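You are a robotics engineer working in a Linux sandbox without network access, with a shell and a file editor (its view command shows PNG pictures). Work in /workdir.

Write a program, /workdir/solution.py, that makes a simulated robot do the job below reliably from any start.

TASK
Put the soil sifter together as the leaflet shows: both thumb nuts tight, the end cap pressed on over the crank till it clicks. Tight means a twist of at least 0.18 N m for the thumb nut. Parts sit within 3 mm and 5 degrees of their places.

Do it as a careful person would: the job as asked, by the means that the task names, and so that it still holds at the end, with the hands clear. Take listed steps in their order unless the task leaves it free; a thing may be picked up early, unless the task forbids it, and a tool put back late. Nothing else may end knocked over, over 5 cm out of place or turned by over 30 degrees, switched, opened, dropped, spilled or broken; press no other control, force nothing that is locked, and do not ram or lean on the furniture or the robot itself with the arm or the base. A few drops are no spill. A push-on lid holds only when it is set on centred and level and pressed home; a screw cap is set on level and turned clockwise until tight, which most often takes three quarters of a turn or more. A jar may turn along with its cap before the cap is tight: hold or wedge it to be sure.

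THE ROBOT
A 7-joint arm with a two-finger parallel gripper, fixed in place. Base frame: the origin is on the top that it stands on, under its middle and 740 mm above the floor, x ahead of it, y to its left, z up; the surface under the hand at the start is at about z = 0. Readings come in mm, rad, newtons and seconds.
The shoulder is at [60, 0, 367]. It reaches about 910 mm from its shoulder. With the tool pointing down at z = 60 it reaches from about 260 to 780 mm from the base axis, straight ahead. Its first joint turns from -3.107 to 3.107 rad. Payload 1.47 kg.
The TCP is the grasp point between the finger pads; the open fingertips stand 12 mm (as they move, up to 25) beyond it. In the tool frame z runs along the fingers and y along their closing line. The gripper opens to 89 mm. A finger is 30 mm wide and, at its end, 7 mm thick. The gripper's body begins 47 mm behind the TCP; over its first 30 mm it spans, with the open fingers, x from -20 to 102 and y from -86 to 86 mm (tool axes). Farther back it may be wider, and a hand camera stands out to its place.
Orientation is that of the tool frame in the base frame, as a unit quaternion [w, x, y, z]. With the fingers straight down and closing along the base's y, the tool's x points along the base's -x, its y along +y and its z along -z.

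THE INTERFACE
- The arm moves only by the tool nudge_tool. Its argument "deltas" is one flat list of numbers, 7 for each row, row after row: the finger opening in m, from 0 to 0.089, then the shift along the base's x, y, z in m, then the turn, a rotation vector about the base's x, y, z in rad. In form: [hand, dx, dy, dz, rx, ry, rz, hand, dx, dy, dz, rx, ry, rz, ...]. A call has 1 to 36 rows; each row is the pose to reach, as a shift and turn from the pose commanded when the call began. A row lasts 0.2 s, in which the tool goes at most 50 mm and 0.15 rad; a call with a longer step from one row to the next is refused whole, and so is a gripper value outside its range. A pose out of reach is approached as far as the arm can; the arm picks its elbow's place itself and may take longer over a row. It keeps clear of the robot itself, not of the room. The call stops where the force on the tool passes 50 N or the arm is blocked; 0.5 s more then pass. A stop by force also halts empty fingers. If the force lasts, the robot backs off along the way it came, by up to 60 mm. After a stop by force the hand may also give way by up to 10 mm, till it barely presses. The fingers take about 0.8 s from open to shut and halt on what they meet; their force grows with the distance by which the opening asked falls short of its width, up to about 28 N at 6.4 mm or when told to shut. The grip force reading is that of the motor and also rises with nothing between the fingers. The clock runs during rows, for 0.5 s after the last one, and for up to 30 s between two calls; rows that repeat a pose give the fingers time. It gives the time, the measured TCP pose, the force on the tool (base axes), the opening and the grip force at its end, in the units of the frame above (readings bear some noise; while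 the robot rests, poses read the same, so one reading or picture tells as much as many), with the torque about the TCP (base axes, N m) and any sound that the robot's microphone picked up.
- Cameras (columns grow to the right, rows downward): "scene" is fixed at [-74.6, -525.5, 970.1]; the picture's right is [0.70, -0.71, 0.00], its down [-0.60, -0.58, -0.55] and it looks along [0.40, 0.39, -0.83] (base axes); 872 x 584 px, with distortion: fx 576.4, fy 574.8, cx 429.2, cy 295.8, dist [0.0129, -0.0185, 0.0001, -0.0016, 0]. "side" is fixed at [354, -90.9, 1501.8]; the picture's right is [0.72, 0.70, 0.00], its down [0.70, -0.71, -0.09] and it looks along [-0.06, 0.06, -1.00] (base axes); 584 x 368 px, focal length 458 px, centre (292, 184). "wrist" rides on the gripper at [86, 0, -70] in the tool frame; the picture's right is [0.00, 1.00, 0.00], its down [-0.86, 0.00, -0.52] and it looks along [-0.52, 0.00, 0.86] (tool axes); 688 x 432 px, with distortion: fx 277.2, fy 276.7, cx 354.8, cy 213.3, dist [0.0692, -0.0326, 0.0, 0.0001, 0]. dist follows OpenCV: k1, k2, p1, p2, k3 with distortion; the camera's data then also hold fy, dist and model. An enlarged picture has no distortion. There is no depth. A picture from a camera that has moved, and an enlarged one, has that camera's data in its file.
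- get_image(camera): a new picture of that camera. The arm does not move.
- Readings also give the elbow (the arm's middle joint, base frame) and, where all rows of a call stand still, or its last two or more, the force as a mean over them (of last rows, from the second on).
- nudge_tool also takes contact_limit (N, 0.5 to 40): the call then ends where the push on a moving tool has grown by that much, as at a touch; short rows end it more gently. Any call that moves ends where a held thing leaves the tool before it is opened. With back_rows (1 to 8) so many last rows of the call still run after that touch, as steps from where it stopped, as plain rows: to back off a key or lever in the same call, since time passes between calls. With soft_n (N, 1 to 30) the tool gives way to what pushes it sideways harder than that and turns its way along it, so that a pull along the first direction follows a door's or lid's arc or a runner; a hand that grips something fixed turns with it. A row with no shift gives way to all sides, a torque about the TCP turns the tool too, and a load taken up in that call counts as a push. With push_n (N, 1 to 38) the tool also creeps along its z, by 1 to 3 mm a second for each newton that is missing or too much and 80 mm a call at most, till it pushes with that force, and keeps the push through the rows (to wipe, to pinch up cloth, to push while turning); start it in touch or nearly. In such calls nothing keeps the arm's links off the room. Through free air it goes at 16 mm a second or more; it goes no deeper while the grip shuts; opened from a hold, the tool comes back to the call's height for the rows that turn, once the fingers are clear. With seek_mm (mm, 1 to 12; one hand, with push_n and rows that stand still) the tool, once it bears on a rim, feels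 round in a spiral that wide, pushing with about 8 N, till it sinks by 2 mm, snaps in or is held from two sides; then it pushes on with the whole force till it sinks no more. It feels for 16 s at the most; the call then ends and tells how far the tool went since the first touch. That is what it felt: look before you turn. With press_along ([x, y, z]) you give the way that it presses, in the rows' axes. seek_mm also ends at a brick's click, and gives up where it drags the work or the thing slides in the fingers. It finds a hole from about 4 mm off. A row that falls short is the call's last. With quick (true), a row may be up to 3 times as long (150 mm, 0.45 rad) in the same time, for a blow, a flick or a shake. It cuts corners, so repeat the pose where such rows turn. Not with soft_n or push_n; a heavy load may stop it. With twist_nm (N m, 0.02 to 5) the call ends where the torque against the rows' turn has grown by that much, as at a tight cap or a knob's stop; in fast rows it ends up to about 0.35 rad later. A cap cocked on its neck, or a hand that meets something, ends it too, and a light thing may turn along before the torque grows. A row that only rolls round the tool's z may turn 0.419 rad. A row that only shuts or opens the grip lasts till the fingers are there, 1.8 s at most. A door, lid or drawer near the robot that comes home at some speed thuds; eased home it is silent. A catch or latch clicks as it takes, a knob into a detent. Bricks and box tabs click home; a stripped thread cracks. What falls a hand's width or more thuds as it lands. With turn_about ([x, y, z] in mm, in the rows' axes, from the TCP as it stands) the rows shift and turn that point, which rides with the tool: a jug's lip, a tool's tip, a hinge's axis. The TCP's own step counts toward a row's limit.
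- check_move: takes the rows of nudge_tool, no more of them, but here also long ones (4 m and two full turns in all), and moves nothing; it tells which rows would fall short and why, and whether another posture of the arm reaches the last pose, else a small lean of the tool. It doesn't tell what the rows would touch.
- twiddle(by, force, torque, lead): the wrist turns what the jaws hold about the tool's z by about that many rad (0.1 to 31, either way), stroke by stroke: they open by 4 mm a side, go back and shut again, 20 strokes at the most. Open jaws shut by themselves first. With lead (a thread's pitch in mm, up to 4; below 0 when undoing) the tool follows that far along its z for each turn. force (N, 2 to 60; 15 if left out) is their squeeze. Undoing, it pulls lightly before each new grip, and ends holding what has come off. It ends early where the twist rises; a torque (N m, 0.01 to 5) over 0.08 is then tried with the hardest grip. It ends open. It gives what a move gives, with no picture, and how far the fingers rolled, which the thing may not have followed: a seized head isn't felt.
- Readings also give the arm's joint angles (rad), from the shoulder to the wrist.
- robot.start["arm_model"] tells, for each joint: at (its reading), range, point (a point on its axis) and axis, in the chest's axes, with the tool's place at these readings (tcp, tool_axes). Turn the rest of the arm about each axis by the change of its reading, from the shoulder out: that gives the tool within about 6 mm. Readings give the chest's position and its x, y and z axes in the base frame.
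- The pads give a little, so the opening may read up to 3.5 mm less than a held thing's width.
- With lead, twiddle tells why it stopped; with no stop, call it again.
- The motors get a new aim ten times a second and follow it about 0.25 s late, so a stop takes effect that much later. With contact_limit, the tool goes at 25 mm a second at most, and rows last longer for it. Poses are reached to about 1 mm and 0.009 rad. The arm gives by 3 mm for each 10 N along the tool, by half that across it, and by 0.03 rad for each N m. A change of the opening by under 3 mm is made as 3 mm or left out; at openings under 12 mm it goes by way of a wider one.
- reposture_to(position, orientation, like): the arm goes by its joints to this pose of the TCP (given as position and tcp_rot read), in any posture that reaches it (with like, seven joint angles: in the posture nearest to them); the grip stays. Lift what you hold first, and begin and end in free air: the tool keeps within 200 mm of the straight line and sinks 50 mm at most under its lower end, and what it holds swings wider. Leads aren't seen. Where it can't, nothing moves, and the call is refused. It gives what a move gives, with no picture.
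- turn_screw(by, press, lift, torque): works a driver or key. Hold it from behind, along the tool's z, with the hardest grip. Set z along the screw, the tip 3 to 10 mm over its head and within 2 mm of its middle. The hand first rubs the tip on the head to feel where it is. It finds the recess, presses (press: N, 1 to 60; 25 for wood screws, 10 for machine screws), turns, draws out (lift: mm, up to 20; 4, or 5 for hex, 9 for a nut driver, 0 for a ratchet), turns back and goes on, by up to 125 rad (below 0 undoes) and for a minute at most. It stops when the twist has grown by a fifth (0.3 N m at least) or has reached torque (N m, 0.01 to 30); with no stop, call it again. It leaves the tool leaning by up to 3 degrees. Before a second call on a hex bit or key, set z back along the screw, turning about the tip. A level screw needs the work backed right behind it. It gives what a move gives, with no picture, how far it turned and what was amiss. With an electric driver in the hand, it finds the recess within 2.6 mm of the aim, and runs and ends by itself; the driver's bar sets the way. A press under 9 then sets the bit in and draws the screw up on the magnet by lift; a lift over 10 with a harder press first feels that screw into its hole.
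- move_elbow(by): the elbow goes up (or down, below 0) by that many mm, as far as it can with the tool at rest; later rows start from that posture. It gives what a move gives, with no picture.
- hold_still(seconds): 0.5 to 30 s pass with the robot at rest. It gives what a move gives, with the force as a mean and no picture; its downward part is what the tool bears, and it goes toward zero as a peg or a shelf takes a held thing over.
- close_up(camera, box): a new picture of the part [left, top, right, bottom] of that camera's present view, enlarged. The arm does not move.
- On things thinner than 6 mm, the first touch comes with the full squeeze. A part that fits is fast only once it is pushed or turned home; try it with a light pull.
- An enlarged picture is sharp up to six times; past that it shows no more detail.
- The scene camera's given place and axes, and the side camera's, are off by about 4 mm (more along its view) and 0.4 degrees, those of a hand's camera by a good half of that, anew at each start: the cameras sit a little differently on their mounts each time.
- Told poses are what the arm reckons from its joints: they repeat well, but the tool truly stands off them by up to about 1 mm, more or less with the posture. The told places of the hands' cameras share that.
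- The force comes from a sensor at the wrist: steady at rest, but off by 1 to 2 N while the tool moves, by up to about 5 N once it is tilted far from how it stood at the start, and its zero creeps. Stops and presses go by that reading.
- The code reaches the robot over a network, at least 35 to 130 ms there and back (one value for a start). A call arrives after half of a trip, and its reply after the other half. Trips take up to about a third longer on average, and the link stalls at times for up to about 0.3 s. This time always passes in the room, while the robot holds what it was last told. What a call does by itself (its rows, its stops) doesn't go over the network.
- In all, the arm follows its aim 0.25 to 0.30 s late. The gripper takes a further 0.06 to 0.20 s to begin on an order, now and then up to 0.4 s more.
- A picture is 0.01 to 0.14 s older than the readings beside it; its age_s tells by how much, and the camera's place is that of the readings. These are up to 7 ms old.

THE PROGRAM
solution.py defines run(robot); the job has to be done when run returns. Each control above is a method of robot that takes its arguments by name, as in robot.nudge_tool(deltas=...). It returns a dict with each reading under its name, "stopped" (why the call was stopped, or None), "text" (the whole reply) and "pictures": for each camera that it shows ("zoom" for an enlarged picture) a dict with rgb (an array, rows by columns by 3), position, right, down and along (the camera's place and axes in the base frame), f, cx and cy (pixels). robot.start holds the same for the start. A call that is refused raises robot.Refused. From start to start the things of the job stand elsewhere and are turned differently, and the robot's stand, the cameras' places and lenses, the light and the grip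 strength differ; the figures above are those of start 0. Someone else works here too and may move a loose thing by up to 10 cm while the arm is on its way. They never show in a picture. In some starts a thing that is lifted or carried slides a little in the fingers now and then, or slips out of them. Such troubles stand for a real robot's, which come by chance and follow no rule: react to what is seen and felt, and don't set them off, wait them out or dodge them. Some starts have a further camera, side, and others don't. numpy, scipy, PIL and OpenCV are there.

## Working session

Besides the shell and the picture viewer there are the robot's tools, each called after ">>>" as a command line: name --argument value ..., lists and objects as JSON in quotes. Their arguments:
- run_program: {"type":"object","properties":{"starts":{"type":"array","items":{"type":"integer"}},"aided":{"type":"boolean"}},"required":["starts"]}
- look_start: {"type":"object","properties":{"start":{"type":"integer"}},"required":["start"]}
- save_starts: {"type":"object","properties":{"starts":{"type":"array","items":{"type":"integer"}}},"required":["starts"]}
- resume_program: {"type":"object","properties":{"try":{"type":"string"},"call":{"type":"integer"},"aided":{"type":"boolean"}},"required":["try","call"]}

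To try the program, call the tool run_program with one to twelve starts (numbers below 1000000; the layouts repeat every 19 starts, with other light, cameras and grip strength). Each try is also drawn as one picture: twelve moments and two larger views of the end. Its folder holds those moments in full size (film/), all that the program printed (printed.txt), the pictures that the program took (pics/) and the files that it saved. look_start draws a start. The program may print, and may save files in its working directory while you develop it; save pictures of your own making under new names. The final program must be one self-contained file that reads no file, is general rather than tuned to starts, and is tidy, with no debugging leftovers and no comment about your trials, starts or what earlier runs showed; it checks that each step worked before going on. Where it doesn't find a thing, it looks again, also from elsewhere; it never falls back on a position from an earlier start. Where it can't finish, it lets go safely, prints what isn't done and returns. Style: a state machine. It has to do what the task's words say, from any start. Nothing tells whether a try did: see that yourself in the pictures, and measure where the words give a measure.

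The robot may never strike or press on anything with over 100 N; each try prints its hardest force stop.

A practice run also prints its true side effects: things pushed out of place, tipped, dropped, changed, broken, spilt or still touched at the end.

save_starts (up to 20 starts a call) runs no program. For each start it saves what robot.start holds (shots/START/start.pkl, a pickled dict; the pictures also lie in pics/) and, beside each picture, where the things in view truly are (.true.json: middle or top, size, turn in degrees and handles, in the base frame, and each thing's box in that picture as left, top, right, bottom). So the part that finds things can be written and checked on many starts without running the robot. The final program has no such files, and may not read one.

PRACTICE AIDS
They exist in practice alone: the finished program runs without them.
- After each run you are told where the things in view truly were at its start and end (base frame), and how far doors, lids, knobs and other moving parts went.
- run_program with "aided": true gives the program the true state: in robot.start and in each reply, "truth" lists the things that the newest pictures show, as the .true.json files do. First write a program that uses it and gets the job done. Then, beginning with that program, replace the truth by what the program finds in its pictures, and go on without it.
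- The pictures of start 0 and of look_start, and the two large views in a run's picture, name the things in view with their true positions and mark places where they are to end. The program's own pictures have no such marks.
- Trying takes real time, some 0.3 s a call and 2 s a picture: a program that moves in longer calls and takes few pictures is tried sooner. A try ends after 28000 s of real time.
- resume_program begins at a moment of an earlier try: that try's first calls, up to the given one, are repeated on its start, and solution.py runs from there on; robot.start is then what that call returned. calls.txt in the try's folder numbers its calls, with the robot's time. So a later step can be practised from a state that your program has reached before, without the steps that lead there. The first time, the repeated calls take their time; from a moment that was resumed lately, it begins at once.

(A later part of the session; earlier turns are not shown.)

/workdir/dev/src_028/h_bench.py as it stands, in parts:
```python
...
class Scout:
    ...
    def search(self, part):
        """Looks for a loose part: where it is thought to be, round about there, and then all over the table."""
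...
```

```bash
cd /workdir && grep -n -E "limit at [0-9]{2}" -B4 runs/029_start105/log.txt | cut -c1-200 | tail -14; for s in 104 126; do echo "=== $s"; sed -n '/DROPPED/,$p' runs/029_start$s/log.txt | cut -c1-170 | awk '{print} /no place to look/{n++; if(n==2) exit}' | tail -32; done
```

```text
121-[ 466.0 #271]   held v59 score 0.79/0.79 slid [ 0.1 -0.6 -0.5] [-0.2 -0.2 -0.1] at [ 311.2 -305.5  201.7] yaw -59.1 tilt 0.5 | err [ 0.2  0.5 -1.3] true yaw -74.0 tilt 1
122-[ 467.2 #273]   fit stand v60 score 0.64/0.65/0.65 n1 moved [-0.2  1.  -0.2] at [ 308.1 -211.4   68. ] yaw 90.8 tilt 0.1 | err [ 1.1  1.6 -0. ] true yaw -89.0 tilt 0
123-[ 470.6 #276]   held v61 score 0.80/0.80 slid [ 0.  -0.  -0.1] [0.  0.  0.2] at [ 309.2 -305.5  166.3] yaw -59.3 tilt 0.1 | err [ 0.2  0.5 -0.7] true yaw -74.0 tilt 0
124-[ 470.6 #276]   fit stand v62 score 0.65/0.64/0.64 n2 moved [-0.   0.2 -0.4] at [ 308.1 -211.2   67.5] yaw 90.8 tilt 0.1 | err [ 1.1  1.8 -0.5] true yaw -89.0 tilt 0
125:[ 476.6 #279]      nudge [  0.     0.   -26.73] [0. 0. 0.] pos [308.7, -307.9, 163.2] F [0.1, -0.4, 0.2] Tz 0.01 open 28.4 stopped in row 11: the force on the tool passed its limit at 50 N (the re
=== 104
[ 374.9 #227] DROPPED thumb nut
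[ 374.9 #227] SETBACK the part slipped from the fingers (test)
[ 374.9 #227] RECOVER thumb nut q [-0.1 -0.6  0.3  2.8  0.2  0.9  0.1] real 615
[ 376.3 #228] REVIEW thumb nut q [-0.1 -0.6  0.3  2.8  0.2  0.9  0.1] real 616
[ 384.3 #235]   fit stand v56 score 0.71/0.72/0.71 n2 moved [ 0.4 -0.2  0.8] at [340.3  81.   68.6] yaw 157.8 tilt 0.2 | err [-0.7  0.   0.6] true yaw 158.0 tilt 0
[ 384.3 #235] FIND thumb nut q [-0.2 -0.3  0.   2.5  0.   1.   0.9] real 622
[ 392.8 #242]   guess thumb nut half 213 contrast 0.61 at [243. 124.  73.] 8.6s
[ 416.1 #250]   guess thumb nut half 77 contrast 0.25 at [272. 123.  90.] 3.5s
[ 416.1 #250]   locate thumb nut v58 score 0.32 2.2s at [275.9 126.1  79.2] yaw 168.0 tilt 51.3 | err [-56.1 100.1  -2.8] true yaw -127.0 tilt 0
[ 432.3 #253]   travel True to [280. 149. 210.] 3.7s
[ 433.4 #255]   guess thumb nut half 77 contrast 0.27 at [274. 113.  73.] 3.6s
[ 433.4 #255]   locate thumb nut v61 score 0.30 3.3s at [272.1 112.4  74.1] yaw 112.9 tilt 26.8 | err [-59.9  86.4  -7.9] true yaw -127.0 tilt 0
[ 433.4 #255]   guess thumb nut half 213 contrast 0.42 at [430.   0. 143.] 8.5s
[ 456.5 #261]   guess thumb nut half 77 contrast 0.26 at [408.  25. 143.] 3.4s
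[ 456.5 #261]   locate thumb nut v63 score 0.29 2.4s at [403.3  22.2 141.6] yaw -21.5 tilt 49.1 | err [71.3 -3.8 59.6] true yaw -127.0 tilt 0
[ 467.0 #264]   guess thumb nut half 77 contrast 0.18 at [398.   5. 143.] 3.8s
[ 467.0 #264]   locate thumb nut v66 score 0.21 3.4s at [405.3  22.9 140.7] yaw -68.4 tilt 46.9 | err [73.3 -3.1 58.7] true yaw -127.0 tilt 0
[ 494.4 #282]   guess thumb nut half 743 contrast 0.55 at [379. 618.  20.] 4.7s
[ 515.5 #292]   guess thumb nut half 77 contrast 0.27 at [404. 640.  15.] 1.8s
[ 515.5 #292]   locate thumb nut v68 score 0.17 1.6s at [353.9 598.1  38. ] yaw 110.1 tilt 49.2 | err [ 21.9 572.1 -44. ] true yaw -127.0 tilt 0
[ 523.2 #295]   guess thumb nut half 77 contrast 0.23 at [402. 637.  15.] 1.9s
[ 523.2 #295]   locate thumb nut v71 score 0.15 2.3s at [401.5 637.2  15.4] yaw -132.2 tilt 88.6 | err [ 69.5 611.2 -66.6] true yaw -127.0 tilt 0
[ 523.2 #295]   guess thumb nut half 743 contrast 0.51 at [677. 600.  20.] 4.6s
[ 523.2 #295] SETBACK found no place to look from
[ 523.2 #295] RECOVER thumb nut q [ 1.1  1.1  0.1  1.  -0.1  1.  -2.2] real 865
[ 523.2 #295] FIND thumb nut q [ 1.1  1.1  0.1  1.  -0.1  1.  -2.2] real 865
[ 533.2 #296] SETBACK found no place to look from
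=== 126
[ 796.2 #473]   guess thumb nut half 77 contrast 0.17 at [ 364. -167.  143.] 3.1s
[ 796.2 #473]   locate thumb nut v91 score 0.25 2.4s at [ 397.7 -168.7    8.2] yaw -37.8 tilt 94.1 | err [ 62.7 -44.7 -73.8] true yaw -43.0 tilt 0
[ 820.9 #491]   guess thumb nut half 743 contrast 0.49 at [ 595. -286.   20.] 4.2s
[ 841.0 #500]   guess thumb nut half 77 contrast 0.26 at [ 573. -285.   15.] 1.6s
[ 841.0 #500]   locate thumb nut v93 score 0.15 1.2s at [ 571.5 -286.7   16.9] yaw -65.3 tilt 70.2 | err [ 236.5 -162.7  -65.1] true yaw -43.0 tilt 0
[ 851.2 #506]   guess thumb nut half 77 contrast 0.23 at [ 574. -285.   15.] 1.8s
[ 851.2 #506]   locate thumb nut v96 score 0.13 1.7s at [ 576.5 -286.    17.2] yaw -71.8 tilt 72.7 | err [ 241.5 -162.   -64.8] true yaw -43.0 tilt 0
[ 851.2 #506]   guess thumb nut half 743 contrast 0.49 at [685. 114.  20.] 4.4s
[ 873.5 #517]   guess thumb nut half 77 contrast 0.55 at [690. 140.  15.] 1.5s
[ 873.5 #517]   locate thumb nut v98 score 0.16 1.0s at [691.5 141.6  14. ] yaw -145.2 tilt 67.9 | err [356.5 265.6 -68. ] true yaw -43.0 tilt 0
[ 881.0 #522]   guess thumb nut half 77 contrast 0.53 at [689. 140.  15.] 1.8s
[ 881.0 #522]   locate thumb nut v101 score 0.15 1.7s at [694.6 138.6   8.8] yaw 179.3 tilt 64.9 | err [359.6 262.6 -73.2] true yaw -43.0 tilt 0
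[ 881.0 #522]   guess thumb nut half 743 contrast 0.46 at [ 672. -684.   20.] 4.5s
[ 912.2 #535]   guess thumb nut half 77 contrast 0.44 at [ 683. -685.   15.] 1.5s
[ 912.2 #535]   locate thumb nut v103 score 0.16 1.3s at [ 684.2 -683.7    5.8] yaw 39.7 tilt 67.9 | err [ 390.2 -289.7  -11.2] true yaw 175.0 tilt 0
[ 919.3 #539]   guess thumb nut half 77 contrast 0.46 at [ 682. -686.   15.] 1.8s
[ 919.3 #539]   locate thumb nut v106 score 0.13 1.7s at [ 685.7 -684.7    7.9] yaw -130.6 tilt 52.6 | err [ 391.7 -290.7   -9.1] true yaw 175.0 tilt 0
[ 919.3 #539]   guess thumb nut half 743 contrast 0.43 at [ 462. -679.   20.] 4.5s
[ 936.3 #547]   guess thumb nut half 77 contrast 0.32 at [ 453. -688.   15.] 1.5s
[ 936.3 #547]   locate thumb nut v108 score 0.18 1.3s at [ 457.4 -689.     1.3] yaw 72.6 tilt 57.8 | err [ 163.4 -295.   -15.7] true yaw 175.0 tilt 0
[ 943.8 #551]   guess thumb nut half 77 contrast 0.32 at [ 452. -688.   15.] 1.8s
[ 943.8 #551]   locate thumb nut v111 score 0.20 1.9s at [ 451.4 -689.7    0.3] yaw 71.9 tilt 58.1 | err [ 157.4 -295.7  -16.7] true yaw 175.0 tilt 0
[ 943.8 #551]   guess thumb nut half 743 contrast 0.42 at [ 482. -249.   20.] 4.5s
[ 968.0 #562]   guess thumb nut half 77 contrast 0.56 at [ 487. -261.   15.] 1.5s
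[ 968.0 #562]   locate thumb nut v113 score 0.20 1.3s at [ 489.6 -259.2   12.5] yaw 40.7 tilt 84.2 | err [ 154.6 -135.2  -69.5] true yaw -43.0 tilt 0
[ 974.6 #565]   guess thumb nut half 77 contrast 0.51 at [ 487. -260.   15.] 1.8s
[ 974.6 #565]   locate thumb nut v116 score 0.18 1.9s at [ 486.7 -259.9   15.3] yaw -85.8 tilt 91.8 | err [ 151.7 -135.9  -66.7] true yaw -43.0 tilt 0
[ 974.6 #565]   guess thumb nut half 743 contrast 0.42 at [687. 341.  20.] 4.6s
[ 974.6 #565] SETBACK found no place to look from
[ 974.6 #565] RECOVER thumb nut q [-1.6  0.5  0.9  2.4 -1.2  0.2 -2.5] real 1435
[ 974.6 #565] FIND thumb nut q [-1.6  0.5  0.9  2.4 -1.2  0.2 -2.5] real 1435
[ 983.8 #566] SETBACK found no place to look from
```

```bash
cd /workdir && python3 - <<'E'
import re,glob,collections
D=collections.defaultdict(list)
for f in sorted(glob.glob('runs/02[1-9]_*/log.txt')):
    st=''
    for l in open(f):
        m=re.match(r'\[.*?\] ([A-Z_]+) ([a-z ]*?) q',l)
        if m: st=m.group(1)+' '+m.group(2)
        if 'stopped' in l and 'SETBACK' not in l:
            m=re.search(r'limit at (\d+) N',l); D[st].append((int(m.group(1)) if m else -1,f[5:17]))
for k,v in sorted(D.items()): print(k,len(v),sorted(v)[-4:])
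E
grep -h "stopped in" runs/028_start96/log.txt | head -3 | cut -c60-260; grep -h "felt down" -B1 runs/02[5-9]_*/log.txt | grep -A1 "open 28" | grep felt | python3 -c "
import sys,re,numpy as np
A=np.array([re.search(r'\[([^]]*)\]\s*$',l).group(1).split() for l in sys.stdin],float); r=np.hypot(A[:,0],A[:,1]); print(len(A),np.percentile(r,[50,75,90,100]),np.percentile(A[:,2],[0,25,50,75,100]))"; grep -n "" runs/029_start105/calls.txt | sed -n 276,281p
```

```text
INSERT bridge 107 [(-1, '029_start126'), (-1, '029_start130'), (-1, '029_start97/'), (-1, '029_start99/')]
INSERT crank 42 [(-1, '029_start103'), (-1, '029_start112'), (-1, '029_start130'), (-1, '029_start99/')]
INSERT drum 50 [(-1, '029_start127'), (-1, '029_start130'), (-1, '029_start97/'), (-1, '029_start99/')]
INSERT end cap 41 [(-1, '029_start103'), (-1, '029_start103'), (-1, '029_start130'), (-1, '029_start99/')]
INSERT mesh 49 [(-1, '029_start126'), (-1, '029_start130'), (-1, '029_start97/'), (-1, '029_start99/')]
INSERT paddle 50 [(-1, '029_start126'), (-1, '029_start130'), (-1, '029_start97/'), (-1, '029_start99/')]
INSERT thumb nut 80 [(-1, '029_start97/'), (-1, '029_start99/'), (-1, '029_start99/'), (50, '029_start105')]
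PICK bridge 1 [(-1, '021_start65/')]
PICK crank 2 [(-1, '021_start61/'), (-1, '021_start67/')]
PICK drum 2 [(-1, '021_start64/'), (-1, '029_start102')]
PICK paddle 1 [(-1, '021_start69/')]
PICK thumb nut 15 [(-1, '029_start105'), (-1, '029_start105'), (-1, '029_start105'), (-1, '029_start97/')]
RECOVER thumb nut 1 [(-1, '021_start71/')]
SET_DOWN crank 23 [(-1, '028_start96/'), (-1, '028_start98/'), (-1, '029_start101'), (-1, '029_start130')]
SET_DOWN drum 3 [(-1, '025_start67/'), (-1, '025_start87/'), (-1, '028_start87/')]
SET_DOWN end cap 9 [(-1, '028_start107'), (-1, '028_start67/'), (-1, '028_start71/'), (-1, '029_start130')]
SET_DOWN mesh 1 [(-1, '025_start81/')]
SET_DOWN paddle 17 [(-1, '028_start87/'), (-1, '028_start95/'), (-1, '029_start101'), (-1, '029_start103')]
SET_DOWN thumb nut 22 [(-1, '029_start126'), (-1, '029_start126'), (-1, '029_start130'), (-1, '029_start99/')]
TIGHTEN thumb nut 68 [(-1, '028_start96/'), (-1, '028_start96/'), (-1, '028_start98/'), (-1, '028_start98/')]
 [327.1, -118.3, 99.0] F [-0.7, 0.0, -2.3] Tz 0.0 open 12.1 stopped in row 3: the force on the tool  
 [327.7, -120.3, 102.5] F [-0.7, 0.2, 0.7] Tz 0.0 open 23.9 stopped in row 34: the force on the tool 
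pos [328.7, -118.8, 162.6] F [-0.8, 0.2, 0.7] Tz 0.0 open 8.8 stopped in row 32: the force on the tool 
77 [0.58309519 0.80622577 1.16619038 1.77200451] [-1.3  0.2  0.6  0.9  2. ]
276:276 470.8 s close_up
277:277 472.9 s nudge_tool
278:278 473.9 s nudge_tool
279:279 476.6 s nudge_tool
280:280 477.8 s nudge_tool
281:281 479.3 s nudge_tool
```

```bash
cd /workdir && cat > dev/probe_nut.py <<'E'
import numpy as np
def run(robot):
    def go(d, n, **k):
        rows=[]
        for i in range(1,n+1): rows+=[0.0,*(np.array(d)*i/n/1000),0,0,0]
        r=robot.nudge_tool(deltas=[float(v) for v in rows],**k)
        return r
    print(robot.start['position'])
    if DY: r=go((0,DY,0),2); print(r['position'])
    r=go((0,0,-26.73),ROWS,contact_limit=3.5)
    print(r['position'],r['ft_force'],r['stopped'],r.get('heard'))
    r=robot.hold_still(seconds=0.5); print(r['position'],r['mean force'],r['wrist_torque'])
E
(cat dev/probe_nut.py; echo "DY, ROWS = 0.7, 11") > solution.py
```

```text
(no output)
```

>>> resume_program --try "029_start105" --call 278

```text
start 105: the program ran to its end; ended at 477 s after 3 calls; force stops 0; side effects: cs pan is still touched; picture: runs/030_start105/film.png
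truly, at the start (base frame, mm): sifter stand middle [307.0, -213.0, 68.0], turned -89.0 degrees; sifter drum middle [230.0, 48.0, 35.0], turned -90.0 degrees; blue mesh middle [411.0, 125.0, 19.0], turned -87.0 degrees; red paddle middle [404.0, -493.0, 53.0], turned -91.0 degrees; green bridge middle [198.0, -555.0, 26.0], turned -91.0 degrees; crank middle [291.0, -587.0, 30.0], turned 52.0 degrees; thumb nut middle [276.0, -479.0, 17.0], turned 85.0 degrees; thumb nut middle [488.0, -497.0, 12.0], turned -20.0 degrees; yellow end cap middle [440.0, -680.0, 17.0], turned 31.0 degrees; sifter leaflet middle [590.0, -220.0, 133.0], turned -90.0 degrees
truly, at the end (base frame, mm): sifter stand middle [307.0, -213.0, 68.0], turned -89.0 degrees; sifter drum middle [308.0, -213.0, 84.0], turned 151.0 degrees; blue mesh middle [307.0, -213.0, 81.0], turned -14.0 degrees; red paddle middle [308.0, -213.0, 121.0], turned 91.0 degrees; green bridge middle [308.0, -214.0, 123.0], turned -89.0 degrees; crank middle [291.0, -587.0, 30.0], turned 52.0 degrees; thumb nut middle [276.0, -479.0, 17.0], turned 85.0 degrees; thumb nut middle [390.0, 201.0, 17.0], turned 15.0 degrees; yellow end cap middle [440.0, -680.0, 17.0], turned 31.0 degrees; right sifter parts board middle [318.0, -556.0, 19.0], turned -91.0 degrees; sifter leaflet middle [590.0, -220.0, 133.0], turned -90.0 degrees; left sifter parts board middle [302.0, 110.0, 5.0], turned -90.0 degrees
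[309.8, -306.3, 185.3]
[309.9, -306.1, 185.3]
[310.3, -306.7, 160.2] [-0.1, 0.1, 1.0] stopped in row 11: the force on the tool changed by as much as was asked; the commanded pose now lies on the row's line, as far along as the tool got None
[310.4, -306.8, 160.2] [0.24, -0.27, 0.64] [0.05, 0.02, 0.01]
```

```bash
cd /workdir && grep -A8 "INSERT thumb nut" runs/028_start78/log.txt | head -9 | cut -c1-190; n=$(grep -A8 "INSERT thumb nut" runs/028_start78/log.txt | grep nudge | head -1 | sed 's/.*#\([0-9]*\)\].*/\1/'); sed -n "$((n-4)),$((n+1))p" runs/028_start78/calls.txt
```

```text
[ 375.4 #216] INSERT thumb nut q [-0.5  0.2 -0.2  2.6  0.1  0.4 -0.8] real 623
[ 381.1 #217]    REFUSED reposture_to it found no way there; nothing [ 1.37 -0.41 -1.73  2.43  1.59 -0.4  -1.51]
[ 383.0 #218]    REFUSED reposture_to it found no way there; nothing [ 1.37 -0.41 -1.73  2.43  1.59 -0.4  -1.51]
[ 388.5 #221]   travel True to [276.  -4. 220.] 3.2s
[ 389.7 #223]   held v58 score 0.79/0.79 slid [ 0.1 -0.2 -0.4] [ 0.   0.1 -0.1] at [276.5  -4.3 201. ] yaw 110.8 tilt 0.3 | err [ 0.5 -0.3 -1. ] true yaw -174.0 tilt 0
[ 391.0 #225]   fit stand v59 score 0.67/0.66/0.66 n1 moved [-1.5 -1.4  0.3] at [289.1  87.9  67.9] yaw 81.0 tilt 0.1 | err [ 0.1 -1.1 -0.1] true yaw 81.0 tilt 0
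[ 394.7 #228]   held v60 score 0.80/0.80 slid [ 0.1  0.  -0.1] [ 0.   0.1 -0. ] at [274.5  -5.6 166.3] yaw 111.3 tilt 0.2 | err [ 0.5 -0.6 -0.7] true yaw -174.0 tilt 0
[ 394.7 #228]   fit stand v61 score 0.63/0.63/0.64 n2 moved [ 0.1  0.1 -0.1] at [289.2  88.   67.8] yaw 80.9 tilt 0.2 | err [ 0.2 -1.  -0.2] true yaw 81.0 tilt 0
[ 400.2 #231]      nudge [  0.    0.  -26.3] [0. 0. 0.] pos [272.5, -5.5, 160.9] F [0.3, 0.7, 0.2] Tz -0.01 open 28.8 stopped in row 11: the force on the tool 
227 394.7 s hold_still
228 394.8 s close_up
229 396.2 s nudge_tool
230 397.2 s nudge_tool
231 400.2 s nudge_tool
232 402.7 s nudge_tool
```

```bash
cd /workdir && ls src dev && wc -l src/* && cat src/h_bench.py
```

```text
dev:
base.py
col1.py
d_arm_old.py
data.py
dims.pkl
dims.py
dims2.pkl
ex1.py
ex2.py
ex3.py
ex4.py
ex5.py
ex6.py
ex7.py
ex8.py
ex9.py
exhead.py
extail.py
lib.py
mk.sh
mkdrop.py
mont.py
pic.py
probe_nut.py
probe_refuse.py
refuse_all.pkl
showlog.py
spy.py
src_021
src_025
src_028
stat1.py
t1.py
t10.py
t11.py
t12.py
t12b.py
t13.py
t13b.py
t14.py
t15.py
t16.py
t17.py
t18.py
t19.py
t2.py
t20.py
t21.py
t22.py
t23.py
t24.py
t25.py
t26.py
t27.py
t28.py
t29.py
t3.py
t30.py
t4.py
t5.py
t6.py
t7.py
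t8.py
t9.py
tr.py

src:
a_geom.py
b_shape.py
c_vision.py
d_arm.py
e_parts.py
f_eye.py
g_find.py
h_bench.py
i_grip.py
j_job.py
   182 src/a_geom.py
    98 src/b_shape.py
   202 src/c_vision.py
   390 src/d_arm.py
   136 src/e_parts.py
    66 src/f_eye.py
   126 src/g_find.py
   269 src/h_bench.py
   199 src/i_grip.py
   467 src/j_job.py
  2135 total


# ---------------------------------------------------------------- what is known of the table

ROBOT_SCREEN = (block((-142, 142), (-134, 218), (0, 100)) + lathe([(0, 100), (70, 100), (70, 300), (0, 300)], 12, 60)).bare()
KEEP_OUT = [box((206, 600), (-3000, 3000), (0, 2000)), box((-2000, 600), (-1000, -630), (0, 2000)), tube(0, 135, (0, 600), 108, 555)]
LOW_AIR = box((-3000, 3000), (-3000, 3000), (0, 25))
GOOD_FIT = 0.58
BEARING = 123.0


class Part:
    """One part of the sifter, with its seat and some heights of its origin in the stand's frame.

    It is aimed at its mate from the height hover, led over to its own seat at the height threaded,
    and stops by itself at the height rest. play is the step in which it feels for its way in. It is
    let go bias mm toward the knob, against the lean that the crank's weight gives the shaft.
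    """

    def __init__(self, kind, seat, hover, mate=None, threaded=None, rest=None, play=1.0, bias=0.0):
        self.kind, self.seat, self.hover, self.mate = kind, seat, hover, mate
        self.threaded, self.rest, self.play, self.bias = threaded, rest or seat[2, 3], play, bias
        self.place = self.sits = self.near = None
        self.doubt, self.done, self.setbacks, self.failed = 0.0, False, 0, []

    def somewhere(self, near, doubt):
        """Notes that the part lies loose within some distance of a point."""
        self.place, self.sits, self.done, self.near, self.doubt = None, None, False, near, doubt


def parts_list():
    """The leaflet's steps. The stand's x runs along the bridge, and its y points to the crank's knob."""
    drum = Part(DRUM, shift(0, 0, 58) @ spin(PI), 152, bias=0.8)
    paddle = Part(PADDLE, shift(0, 0, 78), 152, drum)
    return [drum, Part(MESH, shift(0, 0, 71), 152, drum), paddle, Part(BRIDGE, shift(0, 0, 118), 182, paddle, 143, play=0.8, bias=-0.4),
            Part(NUT, shift(-STUD, 0, 128), 158, rest=135), Part(NUT, shift(STUD, 0, 128), 158, rest=135),
            Part(CRANK, shift(0, 0, 137) @ spin(PI / 2), 180, paddle, 141, play=0.5, bias=-1.3),
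            Part(CAP, shift(0, 0, 155), 184, paddle, 159.5, 156.3)]


class Bench:
    """Where the fixtures, the stand and the parts are thought to be."""

    def __init__(self):
        self.stand = self.leaflet = None
        self.boards, self.parts = [], parts_list()

    def part(self, kind):
        return next(part for part in self.parts if part.kind is kind)

    def whereabouts(self, part):
        return part.near if part.sits is None else apply(self.stand @ part.sits, part.kind.middle)

    def placed(self, but=None):
        """The stand and the parts that were seen from near, as kinds and poses."""
        parts = [(part.kind, part.place if part.sits is None else self.stand @ part.sits) for part in self.parts if part is not but]
        return [(STAND, self.stand)] + [entry for entry in parts if entry[1] is not None]

    def ground(self):
        return [TABLE] + [kind.solids[0].moved(place) for kind, place in self.boards]

    def walls(self):
        """The leaflet, and the room behind it and far to its sides, which the arm keeps out of."""
        return [solid.moved(self.leaflet) for solid in LEAFLET.solids + KEEP_OUT]

    def things(self, but=None):
        solids = self.walls() + [solid.moved(place) for kind, place in self.boards for solid in kind.solids[1:]]
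        solids += [solid.moved(place) for kind, place in self.placed(but) for solid in kind.solids]
        for part in self.parts:
            if part is not but and part.place is None and part.sits is None and part.near is not None:
                solids.append(tube(0, part.kind.radius + 10, (0, 25 + part.kind.corners[:, 2].max()), *part.near[:2]))
        return solids

    def planner(self, opening, but=None, load=None):
        return Planner([TABLE, LOW_AIR] + self.things(but), opening, load)

    def screens(self, point, but=None):
        """The surfaces near a point that may hide something there."""
        near = [kind.shape.moved(place).bare() for kind, place in self.placed(but) if norm((place[:3, 3] - point)[:2]) < 120 + kind.radius]
        return sum(near, ROBOT_SCREEN)

    def within(self, points):
        """Which points lie in the working area."""
        local = apply(inverse(self.leaflet), points)
        return (local[..., 0] < 200) & (local[..., 0] > -480) & (np.abs(local[..., 1]) < 625)


def range_from(points, point):
    return np.linalg.norm((points - point)[..., :2], axis=-1)


class Scout:
    """Finds the fixtures and the parts with the hand camera."""

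    def __init__(self, arm, eye, bench):
        self.arm, self.eye, self.bench = arm, eye, bench
        self.cast = self.overview = None

    def sweep(self, planner):
        """Wide pictures from high up, all round the robot's front."""
        views, side = [], math.copysign(PI / 2, self.arm.q[6])
        for outward in np.linspace(-1.5, 1.5, 6):
            station = self.eye.station(SHOULDER * (1, 1, 0) + 360 * direction(outward), 510, outward - side, 0, 0.35)
            if self.arm.travel(planner, station):
                views.append(self.eye.shoot())
        if len(views) < 3:
            raise Setback("could not look round")
        return views

    def look(self, point, radius, count, but=None, earlier=()):
        """Pictures of a ball of the room from several directions."""
        views, planner = list(earlier), self.bench.planner(self.arm.opening)
        for _ in range(count):
            views.append(self.eye.visit(planner, point, radius, views, self.bench.things(but)))
        return views

    def find_stand(self, views, middle, half):
        found = guesses(STAND, views, self.cast, middle, half, ROBOT_SCREEN, lambda points: range_from(points, middle) < half, (0,))
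        place, score = locate(STAND, views, [place for _, place in found[:6]], ROBOT_SCREEN)
        if score < 0.5:
            raise Setback("the stand is not to be seen")
        return pose(about_z(heading(place[:3, 0])), place[:3, 3] * (1, 1, 0))

    def find_fixtures(self, views):
        """Finds the boards on either side of the stand, and the leaflet behind them."""
        bench, boards = self.bench, []
        middle, screen = bench.stand[:3, 3], ROBOT_SCREEN + STAND.shape.moved(bench.stand)

        def beside(points):
            apart = [range_from(points, board[:3, 3]) > 450 for board in boards]
            return np.all([range_from(points, middle) > 200, range_from(points, middle) < 440] + apart, 0)

        for _ in BOARDS:
            boards.append(guesses(BOARDS[0], views, self.cast, middle, 620, ROBOT_SCREEN, beside, (0,))[0][1])
        boards.sort(key=lambda board: -heading(board[:3, 3] - SHOULDER))
        ahead = heading(boards[0][:3, 3] - boards[1][:3, 3]) - PI / 2
        boards = [board @ spin(PI / 2 * round(wrap(ahead - heading(board[:3, 0])) / (PI / 2))) for board in boards]
        bench.boards = [(kind, fit(kind.shape, board, views, (20, 10, 5, 3), (30, 30, 0.3, 0.002, 0.002, 0.3), screen)[0])
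                        for kind, board in zip(BOARDS, boards)]
        between = pose(about_z(ahead), np.mean([place[:3, 3] for _, place in bench.boards], 0))
        tries = [between @ shift(x, y) @ spin(angle) for x in (175, 205) for y in (-25, 0, 25) for angle in (-0.03, 0.03)]
        fits = [fit(LEAFLET.shape, place, views, (24, 12, 6, 3), (40, 40, 0.3, 0.003, 0.003, 0.1), screen, 200) for place in tries]
        bench.leaflet, score = max(fits, key=lambda result: result[1])
        if score < 0.4:
            raise Setback("the leaflet is not to be seen")

    def survey(self):
        """Finds the stand and the fixtures, calibrates the camera on the stand, and notes where the parts seem to lie."""
        bench = self.bench
        views = self.sweep(Planner([box((-3000, 3000), (-3000, 3000), (0, 300))]) if bench.leaflet is None else bench.planner(FULL_OPENING))
        self.cast, self.overview = colour_cast(views), views
        bench.stand = self.find_stand(views, 300 * X, 700)
        self.find_fixtures(views)
        for part in bench.parts:
            part.somewhere(self.spot(part, views, bench.stand[:3, 3], 700, []), 15)
        close = self.look(apply(bench.stand, STAND.middle), STAND.radius + 20, 3)
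        bench.stand, self.eye.mount = calibrate(STAND.shape, self.find_stand(close, bench.stand[:3, 3], 260), close + views, self.eye.mount)
        self.find_fixtures(views)

    def allowed(self, part, middle, radius, shunned):
        """A test for the points at which a part may be: not where its twin is, nor where it was sought in vain."""
        twins = [self.bench.whereabouts(other) for other in self.bench.parts if other.kind is part.kind and other is not part]
        barred = [(point, 22) for point in twins if point is not None]
        barred += [(point, part.kind.radius / 2 + 20 + radius / 12) for point in shunned]
        return lambda points: np.all([self.bench.within(points), range_from(points, middle) < radius]
                                     + [range_from(points, point) > apart for point, apart in barred], 0)

    def candidates(self, part, views, middle, radius, shunned):
        """First guesses at a part's pose within a radius of a point, the best first."""
        bench, kind = self.bench, part.kind
        screen, grounds = ROBOT_SCREEN + LEAFLET.shape.moved(bench.leaflet).bare(), (0, BOARD_TOP, 21)
        if radius < 300 and range_from(middle, bench.stand[:3, 3]) < 110 + radius and part.setbacks and kind is not BRIDGE:
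            grounds += (58, 75, 128)
        else:
            screen += STAND.shape.moved(bench.stand).bare()
        grounds = grounds if radius < 300 else (15 if kind is BRIDGE else 5,)
        allowed = self.allowed(part, middle, radius, shunned)
        return guesses(kind, views, self.cast, middle, radius + kind.radius / 2 + 35, screen, allowed, grounds)

    def spot(self, part, views, middle, radius, shunned):
        """The likeliest point for a part in some pictures, or None."""
        contrast, place = self.candidates(part, views, middle, radius, shunned)[0]
        return apply(place, part.kind.middle) if contrast > 0.1 else None

    def inspect(self, part, point):
        """Looks at a point from near, and notes the part's pose if it is there."""
        kind = part.kind
        part.somewhere(point, 15)
        radius = kind.radius + (35 if kind is CRANK else 22)
        views = self.look(point, radius, 2, part)
        for last in (False, True):
            found = self.candidates(part, views, point, kind.radius / 2 + 25, [])
            if found[0][0] < 0.1:
                break
            tries = [place for contrast, place in found if contrast > found[0][0] / 2]
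            place, score = locate(kind, views, tries, self.bench.screens(point, part))
            if score > (GOOD_FIT if last else GOOD_FIT + 0.07):
                part.place, part.near = place, apply(place, kind.middle)
                return True
            if not last:
                views = self.look(apply(found[0][1], kind.middle), radius, 1, part, views)
        part.somewhere(None, 0)
        return False

    def try_spots(self, part, views, middle, radius, count, shunned):
        """Inspects the likeliest points for a part in some pictures, until it is found."""
        for _ in range(count):
            point = self.spot(part, views, middle, radius, shunned)
            if point is None:
                break
            if self.inspect(part, point):
                return True
            shunned = shunned + [point]
        return False

    def confirm(self, part):
        """Inspects a part where the survey showed it, or else at the next likeliest points."""
        near = part.near
        if not self.inspect(part, near) and not self.try_spots(part, self.overview, self.bench.stand[:3, 3], 700, 2, [near]):
            part.somewhere(near, 150)

    def search(self, part):
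        """Looks for a loose part: where it is thought to be, round about there, and then all over the table."""
        near, middle = part.near, apply(self.bench.stand, STAND.middle)
        if near is not None:
            if part.doubt < 30 and self.inspect(part, near):
                return
            if self.try_spots(part, self.look(near, 150, 2, part), near, 170, 2, []):
                return
        if not self.try_spots(part, self.sweep(self.bench.planner(self.arm.opening)), middle, 700, 3 + part.setbacks, []):
            part.somewhere(middle if near is None else None, 150)
            raise Setback(f"the {part.kind.name} is not to be seen")

    def track_stand(self, views):
        """Fits the stand anew; false if it is not near where it was."""
        bench = self.bench
        level = pose(about_z(heading(bench.stand[:3, 0])), bench.stand[:3, 3] * (1, 1, 0))
        others = sum((kind.shape.moved(place).bare() for kind, place in bench.placed()[1:]), ROBOT_SCREEN)
        fits = [fit(STAND.shape, level, views, reaches, (10, 10, 1, 0.002, 0.002, 0.1), others)
                for reaches in ((2.5, 1.5), (6, 3, 1.5), (20, 10, 5, 3, 1.5))]
        place, score = max(fits, key=lambda result: result[1] - min(0.08, 0.02 * gap(result[0], level)[0]))
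        if score > 0.5:
            bench.stand = place
        return score > 0.5

    def review_stand(self):
        """Looks at the stand from two sides; if it was moved, finds it again and keeps to the same end of it."""
        bench = self.bench
        views = self.look(apply(bench.stand, STAND.middle), STAND.radius + 70, 2)
        if not self.track_stand(views):
            place = self.find_stand(views, bench.stand[:3, 3], 300)
            bench.stand = place if place[:3, 0] @ bench.stand[:3, 0] > 0 else place @ spin(PI)
            self.track_stand(views)

    def track_sitting(self, part, views, free=0.3):
        """Fits a part that was put in anew; gives the share of its edges that agree. The shaft may lean under the crank."""
        bench, tries = self.bench, [(0.0, part.sits)]
        if part.kind is NUT:
            tries += [(0.0, part.sits @ spin(angle)) for angle in (-PI / 18, PI / 18)]
        elif part.kind in (PADDLE, CRANK, CAP) and bench.part(CRANK).sits is not None:
            tries += [(abs(lean) / 4, shift(z=BEARING) @ pose(turn(-lean * X)) @ shift(z=-BEARING) @ part.sits)
                      for lean in (-0.035, 0.035, 0.07, 0.11)]
        screens = bench.screens(bench.whereabouts(part), part)
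        fits = [(toll, *fit(part.kind.shape, bench.stand @ sits, views, (4, 2, 1.2), (2, 2, free, 0.02, 0.02, 0.1), screens))
                for toll, sits in tries]
        _, place, score = max(fits, key=lambda result: result[2] - result[0])
        if score > 0.4:
            part.sits = inverse(bench.stand) @ place
        return score
```

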